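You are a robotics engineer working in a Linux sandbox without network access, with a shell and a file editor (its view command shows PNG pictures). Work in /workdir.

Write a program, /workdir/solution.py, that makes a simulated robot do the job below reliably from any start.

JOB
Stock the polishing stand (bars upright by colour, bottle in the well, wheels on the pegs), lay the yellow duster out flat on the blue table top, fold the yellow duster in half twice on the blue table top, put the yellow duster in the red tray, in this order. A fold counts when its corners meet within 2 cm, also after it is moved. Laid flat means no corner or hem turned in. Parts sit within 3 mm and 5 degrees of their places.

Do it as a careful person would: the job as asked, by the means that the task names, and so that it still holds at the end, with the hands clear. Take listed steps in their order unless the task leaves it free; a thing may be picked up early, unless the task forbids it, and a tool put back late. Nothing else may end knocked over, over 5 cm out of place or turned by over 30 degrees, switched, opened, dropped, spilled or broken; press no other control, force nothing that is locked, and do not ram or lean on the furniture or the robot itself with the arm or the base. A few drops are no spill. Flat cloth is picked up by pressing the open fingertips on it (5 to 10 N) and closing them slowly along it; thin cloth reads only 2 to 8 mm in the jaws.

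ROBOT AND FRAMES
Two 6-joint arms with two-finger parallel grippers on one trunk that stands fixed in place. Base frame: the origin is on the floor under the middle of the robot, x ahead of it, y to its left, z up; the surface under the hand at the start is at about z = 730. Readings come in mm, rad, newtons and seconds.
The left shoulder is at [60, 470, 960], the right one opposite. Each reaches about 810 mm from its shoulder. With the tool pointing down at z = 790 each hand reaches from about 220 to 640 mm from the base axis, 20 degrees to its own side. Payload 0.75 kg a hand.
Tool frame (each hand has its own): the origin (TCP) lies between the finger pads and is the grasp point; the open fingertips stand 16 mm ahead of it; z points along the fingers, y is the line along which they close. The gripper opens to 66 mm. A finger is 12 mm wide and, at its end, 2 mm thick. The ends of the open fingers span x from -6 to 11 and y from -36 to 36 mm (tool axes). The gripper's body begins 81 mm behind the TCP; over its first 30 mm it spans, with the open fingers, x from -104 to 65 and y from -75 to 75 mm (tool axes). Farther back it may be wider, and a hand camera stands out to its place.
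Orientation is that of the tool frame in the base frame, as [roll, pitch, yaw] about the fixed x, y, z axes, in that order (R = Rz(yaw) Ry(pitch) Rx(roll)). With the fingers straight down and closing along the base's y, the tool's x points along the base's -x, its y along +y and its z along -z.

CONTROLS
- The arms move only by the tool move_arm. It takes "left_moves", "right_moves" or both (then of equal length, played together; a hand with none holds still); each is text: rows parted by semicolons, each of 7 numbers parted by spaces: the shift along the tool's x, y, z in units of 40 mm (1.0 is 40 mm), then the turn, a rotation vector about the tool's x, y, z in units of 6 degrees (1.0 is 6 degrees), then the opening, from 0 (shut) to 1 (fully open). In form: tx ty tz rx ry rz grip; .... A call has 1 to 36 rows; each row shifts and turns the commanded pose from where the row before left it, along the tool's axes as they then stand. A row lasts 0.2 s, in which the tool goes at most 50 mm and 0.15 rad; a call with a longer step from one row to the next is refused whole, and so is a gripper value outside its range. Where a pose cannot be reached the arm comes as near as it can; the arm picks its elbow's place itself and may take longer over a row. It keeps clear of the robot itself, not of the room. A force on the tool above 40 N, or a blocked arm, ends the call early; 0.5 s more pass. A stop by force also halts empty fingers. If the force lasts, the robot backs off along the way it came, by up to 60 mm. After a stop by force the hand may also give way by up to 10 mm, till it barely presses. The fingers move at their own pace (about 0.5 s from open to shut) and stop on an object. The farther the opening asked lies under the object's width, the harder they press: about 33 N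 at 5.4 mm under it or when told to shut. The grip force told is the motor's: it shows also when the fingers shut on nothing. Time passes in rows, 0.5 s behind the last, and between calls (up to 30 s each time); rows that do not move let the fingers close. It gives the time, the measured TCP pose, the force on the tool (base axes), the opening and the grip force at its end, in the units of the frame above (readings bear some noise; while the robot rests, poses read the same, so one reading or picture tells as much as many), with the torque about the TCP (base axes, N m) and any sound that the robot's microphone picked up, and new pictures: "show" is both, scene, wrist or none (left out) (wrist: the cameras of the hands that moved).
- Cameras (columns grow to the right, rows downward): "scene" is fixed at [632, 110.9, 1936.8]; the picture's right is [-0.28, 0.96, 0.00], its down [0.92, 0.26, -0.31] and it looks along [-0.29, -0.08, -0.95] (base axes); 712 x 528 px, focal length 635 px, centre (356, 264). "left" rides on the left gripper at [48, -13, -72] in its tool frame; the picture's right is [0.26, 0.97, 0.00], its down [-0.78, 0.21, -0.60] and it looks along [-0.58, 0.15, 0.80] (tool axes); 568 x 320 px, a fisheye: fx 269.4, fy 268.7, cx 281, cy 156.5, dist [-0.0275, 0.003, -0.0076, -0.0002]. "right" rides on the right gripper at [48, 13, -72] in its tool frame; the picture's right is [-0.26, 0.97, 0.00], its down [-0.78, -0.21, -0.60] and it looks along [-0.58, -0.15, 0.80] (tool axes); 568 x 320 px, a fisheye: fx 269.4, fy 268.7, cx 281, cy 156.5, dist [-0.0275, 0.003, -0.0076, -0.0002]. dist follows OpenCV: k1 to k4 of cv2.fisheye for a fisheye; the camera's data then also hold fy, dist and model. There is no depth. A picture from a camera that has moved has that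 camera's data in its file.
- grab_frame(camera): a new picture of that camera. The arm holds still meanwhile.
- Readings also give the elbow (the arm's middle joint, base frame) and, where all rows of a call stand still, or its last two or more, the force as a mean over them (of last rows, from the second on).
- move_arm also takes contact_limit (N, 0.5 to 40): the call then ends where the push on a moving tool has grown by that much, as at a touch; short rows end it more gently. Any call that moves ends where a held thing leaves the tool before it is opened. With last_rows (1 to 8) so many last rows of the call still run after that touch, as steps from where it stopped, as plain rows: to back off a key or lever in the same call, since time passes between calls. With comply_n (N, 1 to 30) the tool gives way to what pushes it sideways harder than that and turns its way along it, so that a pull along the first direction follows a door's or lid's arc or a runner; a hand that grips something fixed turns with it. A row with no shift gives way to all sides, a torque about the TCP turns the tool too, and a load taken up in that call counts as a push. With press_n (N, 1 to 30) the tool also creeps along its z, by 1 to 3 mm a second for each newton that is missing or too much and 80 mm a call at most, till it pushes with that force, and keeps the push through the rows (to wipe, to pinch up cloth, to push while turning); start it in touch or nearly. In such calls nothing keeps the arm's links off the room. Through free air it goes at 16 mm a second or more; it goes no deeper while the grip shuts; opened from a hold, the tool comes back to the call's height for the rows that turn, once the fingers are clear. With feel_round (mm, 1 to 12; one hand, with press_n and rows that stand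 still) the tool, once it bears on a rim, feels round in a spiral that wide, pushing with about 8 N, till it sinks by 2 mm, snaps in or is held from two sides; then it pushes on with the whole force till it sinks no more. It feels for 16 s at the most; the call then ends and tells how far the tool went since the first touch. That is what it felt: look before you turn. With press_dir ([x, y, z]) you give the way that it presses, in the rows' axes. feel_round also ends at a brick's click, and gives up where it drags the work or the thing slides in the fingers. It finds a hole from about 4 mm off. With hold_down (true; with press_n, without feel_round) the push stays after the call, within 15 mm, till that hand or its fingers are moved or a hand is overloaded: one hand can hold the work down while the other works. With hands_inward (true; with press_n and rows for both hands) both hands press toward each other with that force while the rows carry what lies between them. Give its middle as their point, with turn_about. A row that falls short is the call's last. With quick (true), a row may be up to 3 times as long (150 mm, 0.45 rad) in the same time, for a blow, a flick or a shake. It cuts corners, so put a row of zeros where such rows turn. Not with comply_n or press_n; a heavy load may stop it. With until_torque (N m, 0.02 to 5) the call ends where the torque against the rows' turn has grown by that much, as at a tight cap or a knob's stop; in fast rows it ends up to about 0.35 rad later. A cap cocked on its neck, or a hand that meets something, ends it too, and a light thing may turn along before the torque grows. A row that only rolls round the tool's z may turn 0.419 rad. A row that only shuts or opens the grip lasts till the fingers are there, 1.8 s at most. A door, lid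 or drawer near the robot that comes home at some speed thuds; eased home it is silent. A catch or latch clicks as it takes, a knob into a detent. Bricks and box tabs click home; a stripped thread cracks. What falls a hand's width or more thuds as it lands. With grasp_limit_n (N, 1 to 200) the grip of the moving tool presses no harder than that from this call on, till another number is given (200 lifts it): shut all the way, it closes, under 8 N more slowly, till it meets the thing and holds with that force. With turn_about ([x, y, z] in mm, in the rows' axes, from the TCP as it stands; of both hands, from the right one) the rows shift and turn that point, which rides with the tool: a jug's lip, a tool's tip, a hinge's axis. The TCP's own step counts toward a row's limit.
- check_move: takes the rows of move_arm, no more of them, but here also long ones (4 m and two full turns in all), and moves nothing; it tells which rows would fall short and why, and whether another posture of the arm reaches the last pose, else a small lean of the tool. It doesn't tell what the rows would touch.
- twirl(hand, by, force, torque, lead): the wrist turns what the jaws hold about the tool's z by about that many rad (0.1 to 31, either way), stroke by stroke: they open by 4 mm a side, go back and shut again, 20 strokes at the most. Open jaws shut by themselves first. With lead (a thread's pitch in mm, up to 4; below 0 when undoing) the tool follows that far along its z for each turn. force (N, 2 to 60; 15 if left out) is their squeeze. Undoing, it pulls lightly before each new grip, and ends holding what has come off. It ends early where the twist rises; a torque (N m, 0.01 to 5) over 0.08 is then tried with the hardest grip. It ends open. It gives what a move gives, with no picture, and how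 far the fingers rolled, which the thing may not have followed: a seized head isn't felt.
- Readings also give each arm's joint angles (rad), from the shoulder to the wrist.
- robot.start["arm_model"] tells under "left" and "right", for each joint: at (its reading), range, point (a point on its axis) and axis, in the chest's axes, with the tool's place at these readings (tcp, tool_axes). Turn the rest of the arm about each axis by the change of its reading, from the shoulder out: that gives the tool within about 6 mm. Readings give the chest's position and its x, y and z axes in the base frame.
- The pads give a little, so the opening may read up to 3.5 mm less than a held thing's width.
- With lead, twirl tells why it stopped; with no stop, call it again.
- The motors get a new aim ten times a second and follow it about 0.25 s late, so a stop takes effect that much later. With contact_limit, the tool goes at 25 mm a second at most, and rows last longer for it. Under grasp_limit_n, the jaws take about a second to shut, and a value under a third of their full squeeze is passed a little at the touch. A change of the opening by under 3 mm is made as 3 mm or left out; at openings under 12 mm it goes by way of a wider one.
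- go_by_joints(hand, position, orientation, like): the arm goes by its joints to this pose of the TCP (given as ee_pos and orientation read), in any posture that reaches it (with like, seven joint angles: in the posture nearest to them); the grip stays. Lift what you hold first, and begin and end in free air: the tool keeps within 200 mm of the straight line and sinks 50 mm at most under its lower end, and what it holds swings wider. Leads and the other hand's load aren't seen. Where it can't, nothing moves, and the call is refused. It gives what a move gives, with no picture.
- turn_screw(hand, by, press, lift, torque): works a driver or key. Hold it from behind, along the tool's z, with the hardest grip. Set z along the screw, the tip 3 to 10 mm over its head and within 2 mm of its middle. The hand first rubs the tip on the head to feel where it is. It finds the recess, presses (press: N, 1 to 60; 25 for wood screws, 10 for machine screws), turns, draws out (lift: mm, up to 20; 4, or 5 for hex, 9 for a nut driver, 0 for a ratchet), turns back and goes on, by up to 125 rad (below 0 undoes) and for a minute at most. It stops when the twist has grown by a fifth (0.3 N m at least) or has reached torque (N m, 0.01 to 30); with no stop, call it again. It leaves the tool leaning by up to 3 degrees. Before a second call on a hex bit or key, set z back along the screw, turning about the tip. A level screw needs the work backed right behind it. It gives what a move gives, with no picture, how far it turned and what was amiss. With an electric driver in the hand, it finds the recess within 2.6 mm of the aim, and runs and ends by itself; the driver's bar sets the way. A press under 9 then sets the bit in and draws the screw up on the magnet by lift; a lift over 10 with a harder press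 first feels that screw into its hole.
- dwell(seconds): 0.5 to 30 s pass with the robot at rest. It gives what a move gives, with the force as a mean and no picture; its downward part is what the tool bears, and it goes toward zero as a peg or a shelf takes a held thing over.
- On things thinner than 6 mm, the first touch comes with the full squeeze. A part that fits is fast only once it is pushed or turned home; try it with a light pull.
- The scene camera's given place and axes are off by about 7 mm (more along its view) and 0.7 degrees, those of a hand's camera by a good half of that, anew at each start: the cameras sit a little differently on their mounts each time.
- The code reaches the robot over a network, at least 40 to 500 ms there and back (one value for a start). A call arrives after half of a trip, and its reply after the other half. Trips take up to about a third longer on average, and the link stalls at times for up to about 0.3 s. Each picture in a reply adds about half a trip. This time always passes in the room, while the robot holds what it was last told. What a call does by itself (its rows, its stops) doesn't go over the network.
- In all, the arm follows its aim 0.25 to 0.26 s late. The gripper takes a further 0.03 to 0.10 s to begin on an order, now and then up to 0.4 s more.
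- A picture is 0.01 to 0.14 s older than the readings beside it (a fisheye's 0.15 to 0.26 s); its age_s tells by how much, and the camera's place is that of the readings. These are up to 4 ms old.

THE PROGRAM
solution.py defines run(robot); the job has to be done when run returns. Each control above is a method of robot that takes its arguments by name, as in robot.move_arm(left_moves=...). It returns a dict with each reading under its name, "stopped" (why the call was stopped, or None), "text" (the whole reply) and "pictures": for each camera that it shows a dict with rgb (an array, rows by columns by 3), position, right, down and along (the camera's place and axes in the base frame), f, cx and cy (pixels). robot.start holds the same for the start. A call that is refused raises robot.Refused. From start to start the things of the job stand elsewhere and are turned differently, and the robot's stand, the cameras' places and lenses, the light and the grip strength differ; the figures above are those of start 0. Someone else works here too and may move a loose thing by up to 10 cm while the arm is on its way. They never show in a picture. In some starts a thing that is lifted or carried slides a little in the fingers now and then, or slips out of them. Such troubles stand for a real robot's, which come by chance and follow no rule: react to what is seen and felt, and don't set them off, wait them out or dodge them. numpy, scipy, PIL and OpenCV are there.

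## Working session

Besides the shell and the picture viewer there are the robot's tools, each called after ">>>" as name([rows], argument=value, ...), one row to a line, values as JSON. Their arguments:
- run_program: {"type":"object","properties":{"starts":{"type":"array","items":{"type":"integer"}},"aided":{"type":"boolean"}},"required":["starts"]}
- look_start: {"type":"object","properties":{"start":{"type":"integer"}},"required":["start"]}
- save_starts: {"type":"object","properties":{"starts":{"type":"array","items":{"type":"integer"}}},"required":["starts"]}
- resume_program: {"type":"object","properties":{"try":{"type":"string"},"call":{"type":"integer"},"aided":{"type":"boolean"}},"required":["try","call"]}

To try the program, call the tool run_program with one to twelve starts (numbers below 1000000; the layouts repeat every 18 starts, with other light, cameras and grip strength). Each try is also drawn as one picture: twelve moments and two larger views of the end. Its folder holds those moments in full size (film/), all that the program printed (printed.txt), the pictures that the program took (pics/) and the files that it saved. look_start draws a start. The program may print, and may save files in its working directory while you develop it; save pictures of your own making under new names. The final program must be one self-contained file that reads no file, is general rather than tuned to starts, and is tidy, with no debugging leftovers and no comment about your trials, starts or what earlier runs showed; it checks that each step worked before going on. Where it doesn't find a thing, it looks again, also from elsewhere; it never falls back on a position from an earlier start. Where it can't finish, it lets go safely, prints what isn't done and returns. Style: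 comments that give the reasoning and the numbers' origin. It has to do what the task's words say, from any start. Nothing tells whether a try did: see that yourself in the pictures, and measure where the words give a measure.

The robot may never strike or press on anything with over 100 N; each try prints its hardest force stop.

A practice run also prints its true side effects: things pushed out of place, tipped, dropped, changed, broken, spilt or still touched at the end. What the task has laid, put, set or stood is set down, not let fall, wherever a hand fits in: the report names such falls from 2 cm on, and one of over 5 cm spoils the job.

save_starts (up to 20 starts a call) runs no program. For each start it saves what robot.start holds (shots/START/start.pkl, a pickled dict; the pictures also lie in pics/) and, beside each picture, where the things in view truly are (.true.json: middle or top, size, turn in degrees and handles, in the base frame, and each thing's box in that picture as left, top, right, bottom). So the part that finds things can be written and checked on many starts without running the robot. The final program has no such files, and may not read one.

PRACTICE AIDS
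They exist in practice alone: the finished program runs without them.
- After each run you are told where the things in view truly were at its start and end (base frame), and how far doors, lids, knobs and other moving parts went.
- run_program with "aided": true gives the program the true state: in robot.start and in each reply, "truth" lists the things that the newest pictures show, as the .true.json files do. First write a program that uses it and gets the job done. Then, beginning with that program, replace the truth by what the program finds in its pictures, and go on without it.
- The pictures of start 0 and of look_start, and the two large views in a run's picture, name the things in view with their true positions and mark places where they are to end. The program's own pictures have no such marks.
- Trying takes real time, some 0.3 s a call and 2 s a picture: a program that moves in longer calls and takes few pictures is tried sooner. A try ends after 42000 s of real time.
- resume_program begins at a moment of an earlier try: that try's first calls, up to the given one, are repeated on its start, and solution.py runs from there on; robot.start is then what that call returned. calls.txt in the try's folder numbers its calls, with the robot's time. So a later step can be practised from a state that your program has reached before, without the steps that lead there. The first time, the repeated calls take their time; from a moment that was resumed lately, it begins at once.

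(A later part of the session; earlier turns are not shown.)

```bash
cd /workdir; dev/fk.sh 090 091 092; grep "= start" runs/090_start0/out.txt; python3 - <<'EOF'
import subprocess,re
args=[]
for r in ('090','091','092'):
    L=open('/workdir/runs/%s_start0/out.txt'%r).read().split('\n')
    import glob
    ns=sorted(int(f[-7:-4]) for f in glob.glob('/workdir/runs/%s_start0/v*.pkl'%r))
    print(r,ns); args.append('%s_start0:%s'%(r,','.join(map(str,ns[1:] if r!='092' else ns[3:]))))
subprocess.run(['python3','dev/raw.py','4','0.7']+args,cwd='/workdir')
EOF
```

```text
== 090_start0
334 JOB c=t2(w,c); pk(w,c)
335 = start [1,0,2,3] [[0,0,1],[2,-1,2],[0,11,11],[7,-3,11]] top 28.00 gap 15 [150. 149.] -4
340 pinched left [-0.7 -1.7 4.8] [0.6 0.8 9.2] 2.60
341 pinched! [[292,-42,2],[290,-40,1],[282,-22,8],[298,-44,11]]  top 38.00 
344 laid [[390,298,6],[388,301,5],[399,314,15],[397,297,14]]  top 36.00 
349 = t2 [1,0,2,3] [[0,0,5],[2,-3,6],[13,10,15],[8,-5,14]] top 35.00 gap 19 [147. 148.] 3
== 091_start0
334 JOB c=t3(w,c); pk(w,c)
335 = start [1,0,2,3] [[0,0,1],[2,-1,2],[0,11,11],[7,-3,11]] top 28.00 gap 15 [150. 149.] -4
340 pinched left [ 1.4 -4.3 3.4] [ 1.2 -1.5 8.6] 8.00
341 pinched! [[292,-42,2],[291,-40,1],[294,-30,11],[300,-45,10]]  top 36.00 
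344 laid [[399,289,6],[395,291,5],[411,308,17],[414,291,16]]  top 45.00 
348 = t3 [1,0,2,3] [[0,0,5],[4,-2,6],[16,16,16],[19,-2,14]] top 45.00 gap 25 [146. 147.] 4
== 092_start0
334 JOB c=t1(w,c); pk(w,c); c=crease(w,c,[(-55,10),(0,10)]); pk(w,c); c=pull(w,c,-50,5,50,12); pk(w,c)
335 = start [1,0,2,3] [[0,0,1],[2,-1,2],[0,11,11],[7,-3,11]] top 28.00 gap 15 [150. 149.] -4
340 pinched left [361.7 50.2 4.8] [ 7.4 2.5 -2.3] 9.40
341 pinched! [[286,-51,2],[284,-49,1],[287,-37,11],[291,-53,11]]  top 29.00 
344 laid [[369,303,7],[368,303,5],[368,318,15],[375,302,15]]  top 32.00 
348 = t1 [1,0,2,3] [[0,0,5],[1,1,7],[-1,15,15],[7,-1,15]] top 30.00 gap 18 [150. 147.] -2
355 unroll left [389.8 438.2 10.3] [ 1.4 -30.4 1.4]
360 unroll left [442.4 435. 9.4] [ 2.6 -28.7 1.3]
363 = crease [1,0,2,3] [[0,0,5],[2,-2,6],[1,9,15],[8,-3,15]] top 25.00 gap 14 [149. 148.] -4
371 pulled 38.60
374 = pull [1,0,2,3] [[0,0,5],[1,-1,6],[1,9,12],[9,-2,12]] top 23.00 gap 14 [148. 148.] 1
[335 0s 1w] = start [1, 0, 2, 3] [[0, 0, 1], [2, -1, 2], [0, 11, 11], [7, -3, 11]] top 28.00 gap 15 [150. 149.] -4
090 [335, 341, 344, 349, 351]
091 [335, 341, 344, 348, 350]
092 [335, 341, 344, 348, 350, 363, 365, 374, 376]
```

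View /workdir/v/a.png

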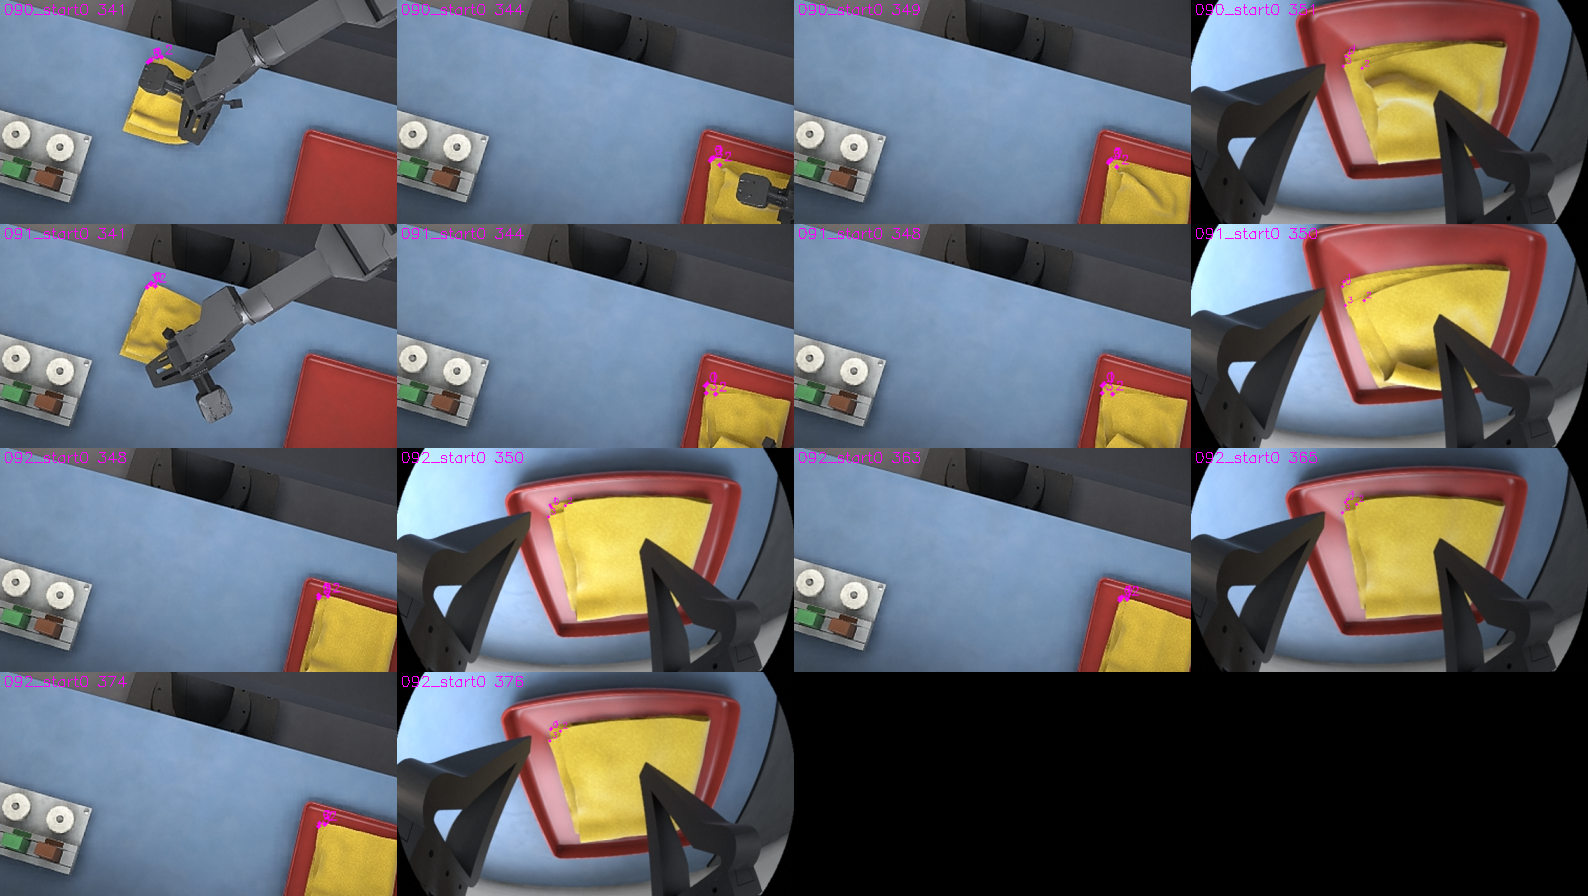

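```bash
cd /workdir
cat > dev/folds.py <<'EOF'
def rel(w, tag):
    w.release(); cloth = w.duster(); t = true(w, 'yellow duster')[0]; c = np.array(t['own_corners']) - (0, 0, 730)
    m, ahead, size = cloth.frame(); local = np.c_[(c[:, :2] - m) @ np.array([ahead, left_of(ahead)]).T, c[:, 2]]
    gaps = {'%d%d' % (i, j): round(norm(c[i] - c[j])) for i in range(4) for j in range(i) if norm(c[i] - c[j]) < 120}
    note('=', tag, np.round(local).astype(int).tolist(), 'top', round(t['top_z'] - 730), gaps if len(gaps) < 3 else max(gaps.values()), np.round(size), round(angle_of(ahead) / DEG))
    checkpoint(w); return cloth
def G(**k): globals().update(k)
def straddle2(w, arm, level, edge, inward, span, out, thickness):
    pin = at(edge + (span - out) * inward, thickness)
    pose = w.pinning(pin, level.R, -inward, span, thickness)
    w.touch(arm, pose, span, PRESS)
    pin = pin + arm.pose.p - pose.p
    widths = np.r_[np.linspace(span, 13, int(span / END_STEP) - 1)[1:], 0, 0]
    w.stroke(arm, [w.pinning(pin, level.R, -inward, max(width, 6), thickness) for width in widths], widths, PRESS)
    note("pinched", arm.name, pin - (0, 0, 730), tips(arm) - pin, arm.width)
    w.check_hold(arm)
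def hem_hold(w, cloth, span, gap, inset, thick):
    middle, ahead, size = cloth.frame()
    near, out = cloth.end(-ahead, size[1], middle, 90)
    edges = {arm: cloth.nearest(near - side * (size[1] / 2 - inset) * left_of(out)) for arm, side in zip(w.arms, (1, -1))}
    pair = w.best_pair(*(w.pinch_options(arm, edge - (span / 2 - gap) * out, left_of(out), (0,), span) for arm, edge in edges.items()))
    if not pair: raise Lost
    left, right = pair[1:]; facing = angle_of(left(PINCH) - right(PINCH))
    w.rolls = {"left": heading_of(left) - facing - np.pi, "right": heading_of(right) - facing}
    for arm, level in zip(w.arms, pair[1:]): straddle2(w, arm, level, edges[arm], -out, span, gap, thick)
    apart = norm(tips(w.left) - tips(w.right)) + np.clip(0.7 * (SIDE - size[1]), 0, 6)
    return apart, w.taken(-out, SIDE, middle, *w.arms)
def f1u(w, cloth, span=44., gap=6., inset=15., thick=1., pull=-1., rise=135., short=0., low=13.):
    apart, (left, right) = hem_hold(w, cloth, span, gap, inset, thick); apart += pull
    tab = (left + right) / 2; here = (tips(w.left) + tips(w.right))[:2] / 2; start = np.array([290., w.bed[1] - 5])
    w.carry_both([at(here, 40), at(start, rise)], apart, 15)
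    end, out = w.duster().end(X, SIDE, start, 90); cloth_truth(w, 'up'); note('end', end, angle_of(out) / DEG)
    goal, radius = end - (tab + short) * out, SIDE / 2 - tab
    arc = [(radius + 5, radius + 3), (0.55 * radius, 0.8 * radius), (0.17 * radius, 0.42 * radius), (3, 26), (0, low)]
    w.carry_both([at(goal - step * out, height) for step, height in arc], apart, 12, yaw=angle_of(out) + (left - right) / apart)
    cloth_truth(w, 'laid'); note('tips', tips(w.left), tips(w.right), goal)
    parts = np.linspace(0.25, 1, 4)
    w.play({arm: [arm.pose.moved(part * np.r_[20 * out, 6]) for part in parts] for arm in w.arms}, {arm: np.maximum(13, 40 * parts) for arm in w.arms})
    w.play({arm: line(arm.pose, hovering(arm.pose, FLIGHT), 15) for arm in w.arms})
    return rel(w, 'f1u')
def sm(w, cloth, way, places, thick, tag='sm'): w.smooth(cloth, way, places, thick); return rel(w, tag)
def f1p(w, cloth, inset=8., span=46., tension=4., way=1, low=9., sweep=60., bias=0., spine=None):
    q = cloth.quad(); middle, ahead, size = cloth.frame(); across = left_of(ahead)
    mids = {arm: q[np.argsort(-side * q @ across)[:2]].mean(0) + bias * ahead for arm, side in zip(w.arms, (1, -1))}
    across = unit(mids[w.left] - mids[w.right]); spots = {}
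    for arm, side in zip(w.arms, (1, -1)):
        centre, width = cloth.chord((mids[w.left] + mids[w.right]) / 2, across, 24); spots[arm] = centre + side * (width / 2 - inset) * across
    pair = w.best_pair(*(w.pinch_options(arm, spot, across, (0,), span) for arm, spot in spots.items()))
    if not pair: raise Lost
    left, right = pair[1:]; facing = angle_of(left(PINCH) - right(PINCH))
    w.rolls = {"left": heading_of(left) - facing - np.pi, "right": heading_of(right) - facing}
    for arm, pose in zip(w.arms, pair[1:]): w.touch(arm, pose, span, PRESS)
    apart = norm(tips(w.left) - tips(w.right)) + tension + np.clip(0.7 * (SIDE - width), 0, 6)
    widths = np.r_[np.linspace(span, 13, int(span / 5) - 1)[1:], 0, 0]
    w.hold_still({arm: widths for arm in w.arms}, len(widths), grasp_limit_n=200)
    note('pinched', [(arm.width, arm.pose.p - pose.p) for arm, pose in zip(w.arms, pair[1:])]); w.check_hold(*w.arms); cloth_truth(w, 'pinched!')
    hang = SIDE / 2 - span / 2 + 3; run = hang + sweep
    end = np.array([spine or (460. if way > 0 else 300.), w.bed[1] - 5]); start = end - way * run * X
    w.carry_both([at(middle, 0.6 * hang), at(middle, hang + 25), at(start, hang + 25)], apart, 15); cloth_truth(w, 'hung!')
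    lay = [(12, hang + 2), (sweep, 0.86 * hang), (run - 0.72 * hang, 0.72 * hang), (run - 0.45 * hang, 0.56 * hang), (run - 0.2 * hang, 0.32 * hang), (run - 3, 22), (run, low)]
    w.carry_both([at(start + way * step * X, height) for step, height in lay], apart, 14)
    cloth_truth(w, 'laid'); w.let_go(*w.arms)
    return rel(w, 'f1p')
def f1s(w, c): w.fold_across(c); return rel(w, 'f1s')
def f2(w, c): w.fold_along(c); return rel(w, 'f2')
def t1(w, c): w.into_tray(c); return rel(w, 't1')
def crease(w, cloth, places, floor=4.):
    m, ahead, size = cloth.frame(); edge, out = cloth.end(left_of(ahead), size[0], m, 60)
    for aside, back in places: w.unroll(edge - aside * left_of(out) - back * out, -out, 0, floor + 7.)
    return rel(w, 'crease')
def pk(w, c, sx=-1, sy=-1):
    m, ahead, size = c.frame(); pose = w.viewpoint(w.left, at(m + sx * (size[0] / 2 - 25) * ahead + sy * (size[1] / 2 - 25) * left_of(ahead), 0), -20 * DEG, 0., 80)
    if pose: w.fly(w.left, pose, opening=66); w.look(w.left); w.park()
EOF
cat > dev/main_k5.py <<'EOF'
def run(robot):
    w = restore(Folder, robot, resumed(robot))
    try:
        job = queued(); cloth = rel(w, 'start')
        exec(job, globals(), dict(w=w, c=cloth))
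    except Exception:
        note(traceback.format_exc())
EOF
cat > b.sh <<'EOF'
#!/bin/sh
cat dev/exp.py dev/folds.py dev/$1.py > /tmp/main.py && python3 build.py /tmp/main.py
EOF
cat > dev/queue.txt <<'EOF'
c=f1p(w,c)
c=f1p(w,c,way=-1)
c=f1u(w,c); c=sm(w,c,X,[(125,62,10),(-125,62,10)],5.)
EOF
./b.sh main_k5
```

```text
(no output)
```

>>> resume_program(try="079_start0", call=280, aided=true)

```text
start 0: the program ran to its end; ended at 712 s after 20 calls; force stops 0; side effects: none; picture: runs/093_start0/film.png
truly, at the start (base frame, mm): compound bar middle [380.0, -221.0, 766.0], turned -118.0 degrees; compound bar middle [386.0, -277.0, 766.0], turned 44.0 degrees; compound bar middle [316.0, 28.0, 766.0], turned 109.0 degrees; felt wheel middle [332.0, -69.0, 739.0], turned 58.0 degrees; felt wheel middle [305.0, -216.0, 739.0], turned 76.0 degrees; felt wheel middle [303.0, -331.0, 739.0], turned 110.0 degrees; polish bottle middle [433.0, -381.0, 770.0], turned -48.0 degrees; yellow duster middle [505.0, 97.0, 750.0], its own corners [[527.0, 59.0, 731.0], [508.0, -37.0, 733.0], [458.0, 104.0, 799.0], [561.0, 197.0, 731.0]], 30% lying open; blue table top top [493.0, 80.0, 730.0], turned 90.0 degrees; red tray top [450.0, 375.0, 734.0], turned 90.0 degrees; red tray middle [450.0, 375.0, 742.0], turned -90.0 degrees
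truly, at the end (base frame, mm): compound bar middle [562.0, -142.0, 774.0], turned -91.0 degrees; compound bar middle [563.0, -201.0, 774.0], turned 90.0 degrees; compound bar middle [563.0, -263.0, 774.0], turned 90.0 degrees; felt wheel middle [500.0, -146.0, 747.0], turned 20.0 degrees; felt wheel middle [500.0, -314.0, 747.0], turned 47.0 degrees; felt wheel middle [500.0, -230.0, 747.0], turned 88.0 degrees; polish bottle middle [561.0, -330.0, 778.0], turned -1.0 degrees; yellow duster middle [390.0, 76.0, 733.0], its own corners [[322.0, -71.0, 731.0], [329.0, -69.0, 731.0], [324.0, 221.0, 731.0], [318.0, 218.0, 733.0]], 49% lying open; blue table top top [493.0, 80.0, 730.0], turned 90.0 degrees; red tray top [450.0, 375.0, 734.0], turned 90.0 degrees; brown spares box left lid wing middle [332.0, -685.0, 731.0], turned to 0.0 degrees (shut 90.0, open 0.0); white tray middle [192.0, 682.0, 740.0], turned 0.0 degrees; brown spares box lid middle [428.0, -688.0, 731.0], turned to 0.0 degrees (shut 90.0, open 0.0); brown spares box lid flap middle [428.0, -587.0, 731.0], turned to 0.0 degrees (shut 90.0, open 0.0); brown spares box left back ear middle [322.0, -795.0, 731.0], turned to 0.0 degrees (shut 90.0, open 0.0); clothes brush middle [202.0, 870.0, 778.0], turned 14.0 degrees
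truly, parts that move: brown spares box left lid wing turns from 90 (shut) to 0 (open) degrees: 0 at the start, 0 to 0 on the way, 0 at the end; brown spares box lid turns from 90 (shut) to 0 (open) degrees: 0 at the start, 0 to 0 on the way, 0 at the end; brown spares box lid flap turns from 90 (shut) to 0 (open) degrees: 0 at the start, 0 to 0 on the way, 0 at the end; brown spares box left back ear turns from 90 (shut) to 0 (open) degrees: 0 at the start, 0 to 0 on the way, 0 at the end; brown spares box back wall turns from 90 (shut) to 0 (open) degrees: -0 at the start, -0 to -0 on the way, -0 at the end
```

>>> resume_program(try="079_start0", call=280, aided=true)

```text
start 0: the program ran to its end; ended at 711 s after 20 calls; force stops 0; side effects: none; picture: runs/094_start0/film.png
truly, at the start (base frame, mm): compound bar middle [380.0, -221.0, 766.0], turned -118.0 degrees; compound bar middle [386.0, -277.0, 766.0], turned 44.0 degrees; compound bar middle [316.0, 28.0, 766.0], turned 109.0 degrees; felt wheel middle [332.0, -69.0, 739.0], turned 58.0 degrees; felt wheel middle [305.0, -216.0, 739.0], turned 76.0 degrees; felt wheel middle [303.0, -331.0, 739.0], turned 110.0 degrees; polish bottle middle [433.0, -381.0, 770.0], turned -48.0 degrees; yellow duster middle [505.0, 97.0, 750.0], its own corners [[527.0, 59.0, 731.0], [508.0, -37.0, 733.0], [458.0, 104.0, 799.0], [561.0, 197.0, 731.0]], 30% lying open; blue table top top [493.0, 80.0, 730.0], turned 90.0 degrees; red tray top [450.0, 375.0, 734.0], turned 90.0 degrees; red tray middle [450.0, 375.0, 742.0], turned -90.0 degrees
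truly, at the end (base frame, mm): compound bar middle [562.0, -142.0, 774.0], turned -91.0 degrees; compound bar middle [563.0, -201.0, 774.0], turned 90.0 degrees; compound bar middle [563.0, -263.0, 774.0], turned 90.0 degrees; felt wheel middle [500.0, -146.0, 747.0], turned 20.0 degrees; felt wheel middle [500.0, -314.0, 747.0], turned 47.0 degrees; felt wheel middle [500.0, -230.0, 747.0], turned 88.0 degrees; polish bottle middle [561.0, -330.0, 778.0], turned -1.0 degrees; yellow duster middle [364.0, 73.0, 733.0], its own corners [[431.0, -74.0, 737.0], [433.0, -68.0, 744.0], [432.0, 220.0, 738.0], [428.0, 221.0, 731.0]], 51% lying open; blue table top top [493.0, 80.0, 730.0], turned 90.0 degrees; red tray top [450.0, 375.0, 734.0], turned 90.0 degrees; brown spares box left lid wing middle [332.0, -685.0, 731.0], turned to 0.0 degrees (shut 90.0, open 0.0); white tray middle [192.0, 682.0, 740.0], turned 0.0 degrees; brown spares box lid flap middle [428.0, -587.0, 731.0], turned to 0.0 degrees (shut 90.0, open 0.0); brown spares box lid middle [428.0, -688.0, 731.0], turned to 0.0 degrees (shut 90.0, open 0.0); brown spares box left back ear middle [322.0, -795.0, 731.0], turned to 0.0 degrees (shut 90.0, open 0.0); clothes brush middle [202.0, 870.0, 778.0], turned 14.0 degrees
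truly, parts that move: brown spares box left lid wing turns from 90 (shut) to 0 (open) degrees: 0 at the start, 0 to 0 on the way, 0 at the end; brown spares box lid turns from 90 (shut) to 0 (open) degrees: 0 at the start, 0 to 0 on the way, 0 at the end; brown spares box lid flap turns from 90 (shut) to 0 (open) degrees: 0 at the start, 0 to 0 on the way, 0 at the end; brown spares box left back ear turns from 90 (shut) to 0 (open) degrees: 0 at the start, 0 to 0 on the way, 0 at the end; brown spares box back wall turns from 90 (shut) to 0 (open) degrees: -0 at the start, -0 to -0 on the way, -0 at the end
```

>>> resume_program(try="079_start0", call=280, aided=true)

```text
start 0: the program ran to its end; ended at 751 s after 34 calls; force stops 0; side effects: none; picture: runs/095_start0/film.png
truly, at the start (base frame, mm): compound bar middle [380.0, -221.0, 766.0], turned -118.0 degrees; compound bar middle [386.0, -277.0, 766.0], turned 44.0 degrees; compound bar middle [316.0, 28.0, 766.0], turned 109.0 degrees; felt wheel middle [332.0, -69.0, 739.0], turned 58.0 degrees; felt wheel middle [305.0, -216.0, 739.0], turned 76.0 degrees; felt wheel middle [303.0, -331.0, 739.0], turned 110.0 degrees; polish bottle middle [433.0, -381.0, 770.0], turned -48.0 degrees; yellow duster middle [505.0, 97.0, 750.0], its own corners [[527.0, 59.0, 731.0], [508.0, -37.0, 733.0], [458.0, 104.0, 799.0], [561.0, 197.0, 731.0]], 30% lying open; blue table top top [493.0, 80.0, 730.0], turned 90.0 degrees; red tray top [450.0, 375.0, 734.0], turned 90.0 degrees; red tray middle [450.0, 375.0, 742.0], turned -90.0 degrees
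truly, at the end (base frame, mm): compound bar middle [562.0, -142.0, 774.0], turned -91.0 degrees; compound bar middle [563.0, -201.0, 774.0], turned 90.0 degrees; compound bar middle [563.0, -263.0, 774.0], turned 90.0 degrees; felt wheel middle [500.0, -146.0, 747.0], turned 20.0 degrees; felt wheel middle [500.0, -314.0, 747.0], turned 47.0 degrees; felt wheel middle [500.0, -230.0, 747.0], turned 88.0 degrees; polish bottle middle [561.0, -330.0, 778.0], turned -1.0 degrees; yellow duster middle [402.0, 80.0, 734.0], its own corners [[477.0, -53.0, 740.0], [466.0, -70.0, 736.0], [473.0, 224.0, 733.0], [458.0, 219.0, 736.0]], 51% lying open; blue table top top [493.0, 80.0, 730.0], turned 90.0 degrees; red tray top [450.0, 375.0, 734.0], turned 90.0 degrees; brown spares box left lid wing middle [332.0, -685.0, 731.0], turned to 0.0 degrees (shut 90.0, open 0.0); white tray middle [192.0, 682.0, 740.0], turned 0.0 degrees; brown spares box lid middle [428.0, -688.0, 731.0], turned to 0.0 degrees (shut 90.0, open 0.0); brown spares box lid flap middle [428.0, -587.0, 731.0], turned to 0.0 degrees (shut 90.0, open 0.0); brown spares box left back ear middle [322.0, -795.0, 731.0], turned to 0.0 degrees (shut 90.0, open 0.0); clothes brush middle [202.0, 870.0, 778.0], turned 14.0 degrees
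truly, parts that move: brown spares box left lid wing turns from 90 (shut) to 0 (open) degrees: 0 at the start, 0 to 0 on the way, 0 at the end; brown spares box lid turns from 90 (shut) to 0 (open) degrees: 0 at the start, 0 to 0 on the way, 0 at the end; brown spares box lid flap turns from 90 (shut) to 0 (open) degrees: 0 at the start, 0 to 0 on the way, 0 at the end; brown spares box left back ear turns from 90 (shut) to 0 (open) degrees: 0 at the start, 0 to 0 on the way, 0 at the end; brown spares box back wall turns from 90 (shut) to 0 (open) degrees: -0 at the start, -0 to -0 on the way, -0 at the end
```

```bash
cd /workdir; dev/fk.sh 093 094 095;  grep "= start" runs/093_start0/out.txt; python3 dev/tv.py 5 1.2 170,180 093_start0:all 094_start0:all 095_start0:all
```

```text
== 093_start0
280 JOB c=f1p(w,c)
281 = start [[-140,-145,1],[138,-146,6],[145,147,3],[-144,140,2]] top 14 {} [291. 292.] -3
290 pinched [(2.9,array([ 2.4,-3.1,2.5])),(2.6,array([0.6,5.1,3.3]))]
291 pinched! [[277,-59,1],[533,-70,6],[552,223,4],[298,234,3]]  top 19.00 
293 hung! [[277,-71,12],[294,-67,16],[278,223,20],[267,220,20]]  top 166.00 
295 laid [[328,-75,2],[335,-72,1],[331,223,1],[324,220,2]]  top 17.00 
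300 = f1p [[-66,-145,1],[-59,-144,1],[-61,147,1],[-67,144,3]] top 15 {10: 7,32: 7} [144. 295.] 1
== 094_start0
280 JOB c=f1p(w,c,way=-1)
281 = start [[-140,-145,1],[138,-146,6],[145,147,3],[-144,140,2]] top 14 {} [291. 292.] -3
290 pinched [(2.9,array([ 1.7,-3. ,2.5])),(3.2,array([0.1,5.9,3.3]))]
291 pinched! [[277,-59,1],[531,-71,6],[552,222,4],[297,235,3]]  top 20.00 
293 hung! [[499,-70,7],[514,-65,12],[491,224,11],[480,220,11]]  top 157.00 
295 laid [[431,-74,7],[433,-68,13],[432,221,9],[428,221,1]]  top 27.00 
300 = f1p [[73,-146,7],[75,-140,14],[73,148,8],[69,149,1]] top 15 {10: 9,32: 8} [149. 298.] 0
== 095_start0
280 JOB c=f1u(w,c); c=sm(w,c,X,[(125,62,10),(-125,62,10)],5.)
281 = start [[-140,-145,1],[138,-146,6],[145,147,3],[-144,140,2]] top 14 {} [291. 292.] -3
286 pinched left [313.4 216.5 1.8] [-4.6 -1.1 -0. ] 3.40
291 pinched right [304. -41.5 4.5] [-7.2 3.8 -0.9] 3.00
292 pinched [[287,-48,0],[545,-61,6],[551,233,4],[310,218,16]]  top 22.00 
292 tabs [47.7 41.5]
294 up [[289,-67,113],[472,-68,6],[474,224,4],[290,205,147]]  top 148.00 
294 end [475.4 76.6] -0.80
296 laid [[418,-57,4],[470,-69,6],[473,226,2],[429,208,23]]  top 23.00 
296 tips [428.1 204.8 739.4] [430.4 -47.1 739.6] [430.8 77.2]
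301 = f1u [[19,-136,6],[69,-147,6],[72,147,2],[24,135,21]] top 21 {10: 51,32: 53} [147. 296.] 0
305 unroll left [418.5 200.3 3.2] [30.4 -2.1 1.2]
311 unroll right [412.2 -45. 4.2] [27.7 1.9 1.1]
314 = sm [[78,-131,10],[67,-148,6],[72,146,3],[57,141,6]] top 17 {10: 21,32: 16} [148. 293.] 0
[281 0s 1w] = start [[-140, -145, 1], [138, -146, 6], [145, 147, 3], [-144, 140, 2]] top 14 {} [291. 292.] -3
```

View /workdir/v/a.png

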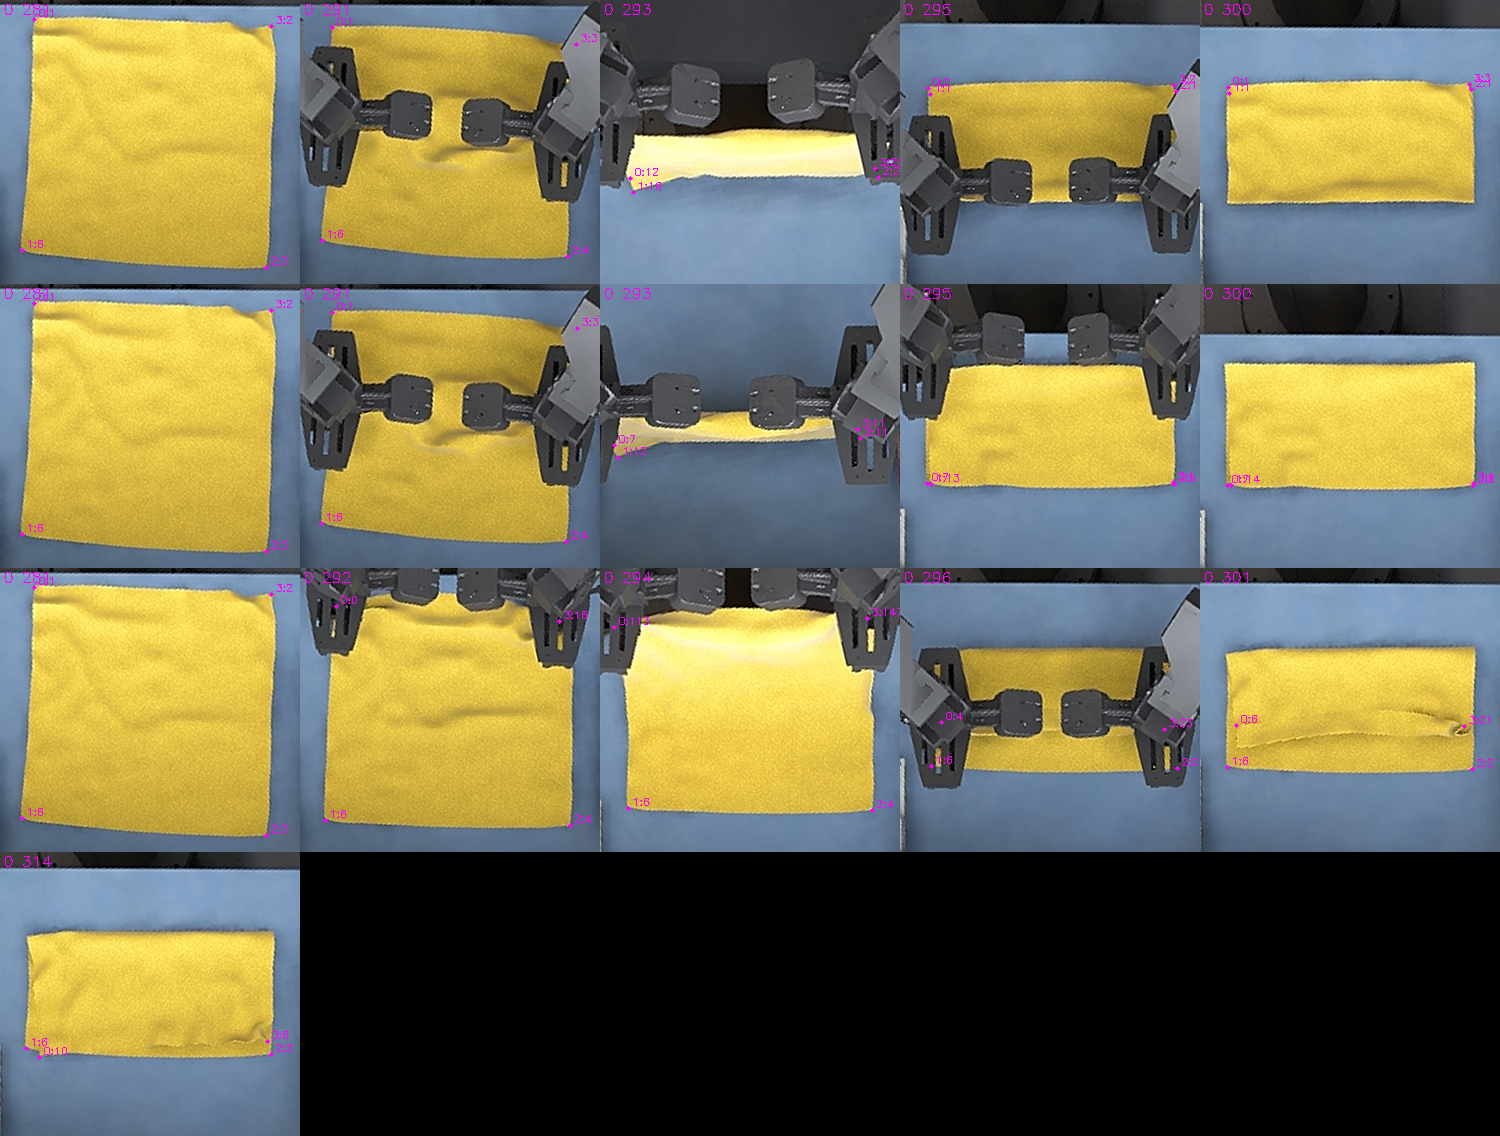

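```bash
cd /workdir
echo 093_start0/ck300.pkl >> dev/resume.txt
cat > dev/queue.txt <<'EOF'
c=f1p(w,c,bias=-5); pk(w,c); c=f2(w,c); c=sm(w,c,-Y,[(25,85,15),(-45,75,15)],10.,'s2'); c=sm(w,c,-Y,[(-62,58,0)],10.,'s3'); pk(w,c); c=t1(w,c); c=crease(w,c,[(-55,10),(0,10)]); pk(w,c)
c=f2(w,c); c=sm(w,c,-Y,[(25,85,15),(-45,75,15)],10.,'s2'); c=sm(w,c,-Y,[(-62,58,0)],10.,'s3'); pk(w,c); c=crease(w,c,[(-55,10),(0,10)],0.); pk(w,c); c=t1(w,c); c=crease(w,c,[(-55,10),(0,10)]); pk(w,c)
EOF
```

```text
(no output)
```

>>> resume_program(try="079_start0", call=280, aided=true)

```text
start 0: the program ran to its end; ended at 899 s after 87 calls; force stops 0; side effects: none; picture: runs/096_start0/film.png
truly, at the start (base frame, mm): compound bar middle [380.0, -221.0, 766.0], turned -118.0 degrees; compound bar middle [386.0, -277.0, 766.0], turned 44.0 degrees; compound bar middle [316.0, 28.0, 766.0], turned 109.0 degrees; felt wheel middle [332.0, -69.0, 739.0], turned 58.0 degrees; felt wheel middle [305.0, -216.0, 739.0], turned 76.0 degrees; felt wheel middle [303.0, -331.0, 739.0], turned 110.0 degrees; polish bottle middle [433.0, -381.0, 770.0], turned -48.0 degrees; yellow duster middle [505.0, 97.0, 750.0], its own corners [[527.0, 59.0, 731.0], [508.0, -37.0, 733.0], [458.0, 104.0, 799.0], [561.0, 197.0, 731.0]], 30% lying open; blue table top top [493.0, 80.0, 730.0], turned 90.0 degrees; red tray top [450.0, 375.0, 734.0], turned 90.0 degrees; red tray middle [450.0, 375.0, 742.0], turned -90.0 degrees
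truly, at the end (base frame, mm): compound bar middle [562.0, -142.0, 774.0], turned -91.0 degrees; compound bar middle [563.0, -201.0, 774.0], turned 90.0 degrees; compound bar middle [563.0, -263.0, 774.0], turned 90.0 degrees; felt wheel middle [500.0, -146.0, 747.0], turned 20.0 degrees; felt wheel middle [500.0, -314.0, 747.0], turned 47.0 degrees; felt wheel middle [500.0, -230.0, 747.0], turned 88.0 degrees; polish bottle middle [561.0, -330.0, 778.0], turned -1.0 degrees; yellow duster middle [439.0, 386.0, 739.0], its own corners [[358.0, 324.0, 738.0], [366.0, 324.0, 735.0], [361.0, 337.0, 747.0], [359.0, 322.0, 742.0]], 26% lying open; blue table top top [493.0, 80.0, 730.0], turned 90.0 degrees; red tray top [450.0, 375.0, 734.0], turned 90.0 degrees; brown spares box left lid wing middle [332.0, -685.0, 731.0], turned to 0.0 degrees (shut 90.0, open 0.0); white tray middle [192.0, 682.0, 740.0], turned 0.0 degrees; brown spares box lid middle [428.0, -688.0, 731.0], turned to 0.0 degrees (shut 90.0, open 0.0); brown spares box lid flap middle [428.0, -587.0, 731.0], turned to 0.0 degrees (shut 90.0, open 0.0); brown spares box left back ear middle [322.0, -795.0, 731.0], turned to 0.0 degrees (shut 90.0, open 0.0); brown spares box back wall middle [428.0, -795.0, 731.0], turned to -0.0 degrees (shut 90.0, open 0.0)
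truly, parts that move: brown spares box left lid wing turns from 90 (shut) to 0 (open) degrees: 0 at the start, 0 to 0 on the way, 0 at the end; brown spares box lid turns from 90 (shut) to 0 (open) degrees: 0 at the start, 0 to 0 on the way, 0 at the end; brown spares box lid flap turns from 90 (shut) to 0 (open) degrees: 0 at the start, 0 to 0 on the way, 0 at the end; brown spares box left back ear turns from 90 (shut) to 0 (open) degrees: 0 at the start, 0 to 0 on the way, 0 at the end; brown spares box back wall turns from 90 (shut) to 0 (open) degrees: -0 at the start, -0 to -0 on the way, -0 at the end; brown spares box right lid wing turns from 90 (shut) to 0 (open) degrees: 0 at the start, 0 to 0 on the way, 0 at the end
```

>>> resume_program(try="093_start0", call=300, aided=true)

```text
start 0: the program ran to its end; ended at 936 s after 80 calls; force stops 0; side effects: none; picture: runs/097_start0/film.png
truly, at the start (base frame, mm): compound bar middle [380.0, -221.0, 766.0], turned -118.0 degrees; compound bar middle [386.0, -277.0, 766.0], turned 44.0 degrees; compound bar middle [316.0, 28.0, 766.0], turned 109.0 degrees; felt wheel middle [332.0, -69.0, 739.0], turned 58.0 degrees; felt wheel middle [305.0, -216.0, 739.0], turned 76.0 degrees; felt wheel middle [303.0, -331.0, 739.0], turned 110.0 degrees; polish bottle middle [433.0, -381.0, 770.0], turned -48.0 degrees; yellow duster middle [505.0, 97.0, 750.0], its own corners [[527.0, 59.0, 731.0], [508.0, -37.0, 733.0], [458.0, 104.0, 799.0], [561.0, 197.0, 731.0]], 30% lying open; blue table top top [493.0, 80.0, 730.0], turned 90.0 degrees; red tray top [450.0, 375.0, 734.0], turned 90.0 degrees; red tray middle [450.0, 375.0, 742.0], turned -90.0 degrees
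truly, at the end (base frame, mm): compound bar middle [562.0, -142.0, 774.0], turned -91.0 degrees; compound bar middle [563.0, -201.0, 774.0], turned 90.0 degrees; compound bar middle [563.0, -263.0, 774.0], turned 90.0 degrees; felt wheel middle [500.0, -146.0, 747.0], turned 20.0 degrees; felt wheel middle [500.0, -314.0, 747.0], turned 47.0 degrees; felt wheel middle [500.0, -230.0, 747.0], turned 88.0 degrees; polish bottle middle [561.0, -330.0, 778.0], turned -1.0 degrees; yellow duster middle [446.0, 342.0, 742.0], its own corners [[379.0, 281.0, 741.0], [385.0, 281.0, 735.0], [385.0, 284.0, 763.0], [391.0, 281.0, 746.0]], 23% lying open; blue table top top [493.0, 80.0, 730.0], turned 90.0 degrees; red tray top [459.0, 381.0, 734.0], turned 89.0 degrees; brown spares box left lid wing middle [332.0, -685.0, 731.0], turned to 0.0 degrees (shut 90.0, open 0.0); white tray middle [192.0, 682.0, 740.0], turned 0.0 degrees; brown spares box lid flap middle [428.0, -587.0, 731.0], turned to 0.0 degrees (shut 90.0, open 0.0); brown spares box lid middle [428.0, -688.0, 731.0], turned to 0.0 degrees (shut 90.0, open 0.0); brown spares box left back ear middle [322.0, -795.0, 731.0], turned to 0.0 degrees (shut 90.0, open 0.0); brown spares box back wall middle [428.0, -795.0, 731.0], turned to -0.0 degrees (shut 90.0, open 0.0)
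truly, parts that move: brown spares box left lid wing turns from 90 (shut) to 0 (open) degrees: 0 at the start, 0 to 0 on the way, 0 at the end; brown spares box lid turns from 90 (shut) to 0 (open) degrees: 0 at the start, 0 to 0 on the way, 0 at the end; brown spares box lid flap turns from 90 (shut) to 0 (open) degrees: 0 at the start, 0 to 0 on the way, 0 at the end; brown spares box left back ear turns from 90 (shut) to 0 (open) degrees: 0 at the start, 0 to 0 on the way, 0 at the end; brown spares box back wall turns from 90 (shut) to 0 (open) degrees: -0 at the start, -0 to -0 on the way, -0 at the end; brown spares box right lid wing turns from 90 (shut) to 0 (open) degrees: 0 at the start, 0 to 0 on the way, 0 at the end
```

```bash
cd /workdir; dev/fk.sh 096 097 | grep -v "unroll\|JOB"; python3 dev/tv.py 7 1.0 100,110 096_start0:tag=f2,s2,s3,t1,crease 097_start0:tag=f2,s2,s3,t1,crease
```

```text
== 096_start0
281 = start [[-140,-145,1],[138,-146,6],[145,147,3],[-144,140,2]] top 14 {} [291. 292.] -3
290 pinched [(3.2,array([ 2.2,-3.1,2.4])),(3.0,array([0.4,4.5,3.3]))]
291 pinched! [[273,-58,1],[529,-70,6],[550,223,3],[293,235,3]]  top 19.00 
293 hung! [[280,-70,13],[295,-65,17],[283,222,20],[269,220,21]]  top 166.00 
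295 laid [[328,-73,1],[336,-71,1],[334,224,1],[326,222,3]]  top 18.00 
300 = f1p [[-66,-146,1],[-58,-144,1],[-60,146,1],[-69,144,3]] top 15 {10: 8,32: 9} [144. 296.] 1
308 pinched left [390. 169.1 3.3] [ 4.6 2.7 -1. ] 3.50
309 pinched [[326,-67,1],[334,-66,1],[361,212,1],[352,216,1]]  top 24.00 
309 tabs [52.5]
311 up [[326,-67,1],[334,-66,1],[366,100,81],[356,105,89]]  top 109.00 
311 end [393.4 -67.7] -0.86 [ -1.8 -78.4]
313 laid [[329,-67,1],[336,-66,1],[346,11,7],[341,18,16]]  top 39.00 
313 tips [395.2 -16.3 741.9] [392.6 -17.2] 2.77
317 = f2 [[-65,-73,1],[-57,-72,1],[-55,-55,25],[-64,-73,19]] top 30 32 [145. 148.] 1
329 = s2 [[-67,-72,2],[-59,-71,1],[-60,-60,14],[-66,-75,5]] top 27 18 [146. 149.] 0
336 = s3 [[-67,-73,1],[-59,-72,1],[-61,-62,13],[-66,-76,5]] top 26 17 [146. 149.] 1
344 pinched left [403.8 49.9 4.9] [ 8.7 0.5 -2.4] 9.80
345 pinched! [[338,-59,1],[346,-58,1],[344,-48,13],[338,-62,5]]  top 25.00 
348 laid [[365,303,9],[374,302,5],[370,318,17],[366,302,12]]  top 32.00 
352 = t1 [[-69,-74,9],[-60,-75,5],[-65,-60,17],[-68,-75,12]] top 26 20 [147. 148.] -2
364 = crease [[-69,-75,8],[-61,-74,5],[-68,-62,17],[-68,-77,12]] top 24 18 [147. 148.] -8
== 097_start0
301 = start [[-66,-145,1],[-59,-144,1],[-61,147,1],[-67,144,3]] top 15 {10: 7,32: 7} [144. 295.] 1
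306 pinched left [383.9 169.9 3.2] [ 4.5 3.6 -0.9] 3.50
307 pinched [[322,-62,1],[328,-60,1],[347,207,1],[341,205,2]]  top 26.00 
307 tabs [55.3]
309 up [[322,-62,1],[328,-60,1],[340,93,75],[349,101,86]]  top 113.00 
309 end [388.9 -63.1] 0.25 [ 3.8 -74.4]
311 laid [[322,-62,1],[328,-60,1],[340,14,9],[348,25,17]]  top 42.00 
311 tips [389.9 -7.1 745.7] [388.6 -9.8] 0.42
315 = f2 [[-67,-73,2],[-60,-72,1],[-54,-53,22],[-59,-73,19]] top 33 31 [144. 149.] 0
327 = s2 [[-68,-72,3],[-61,-71,1],[-58,-58,13],[-62,-75,8]] top 29 20 [145. 150.] -1
334 = s3 [[-68,-72,2],[-62,-71,1],[-59,-59,14],[-62,-75,8]] top 28 20 [145. 149.] -1
349 = crease [[-70,-72,3],[-63,-71,1],[-58,-63,14],[-62,-76,7]] top 25 18 [147. 149.] -4
357 pinched left [402.8 61.8 4.7] [ 9.3 0.7 -1.8] 9.40
358 pinched! [[320,-24,2],[328,-24,1],[333,-17,15],[326,-28,7]]  top 28.00 
361 laid [[361,303,8],[367,303,5],[368,322,17],[368,305,11]]  top 36.00 
365 = t1 [[-72,-74,8],[-66,-73,5],[-67,-53,17],[-64,-70,11]] top 25 23 [147. 151.] -8
377 = crease [[-73,-55,11],[-67,-56,5],[-67,-53,33],[-62,-57,16]] top 33 28 [151. 135.] 6
```

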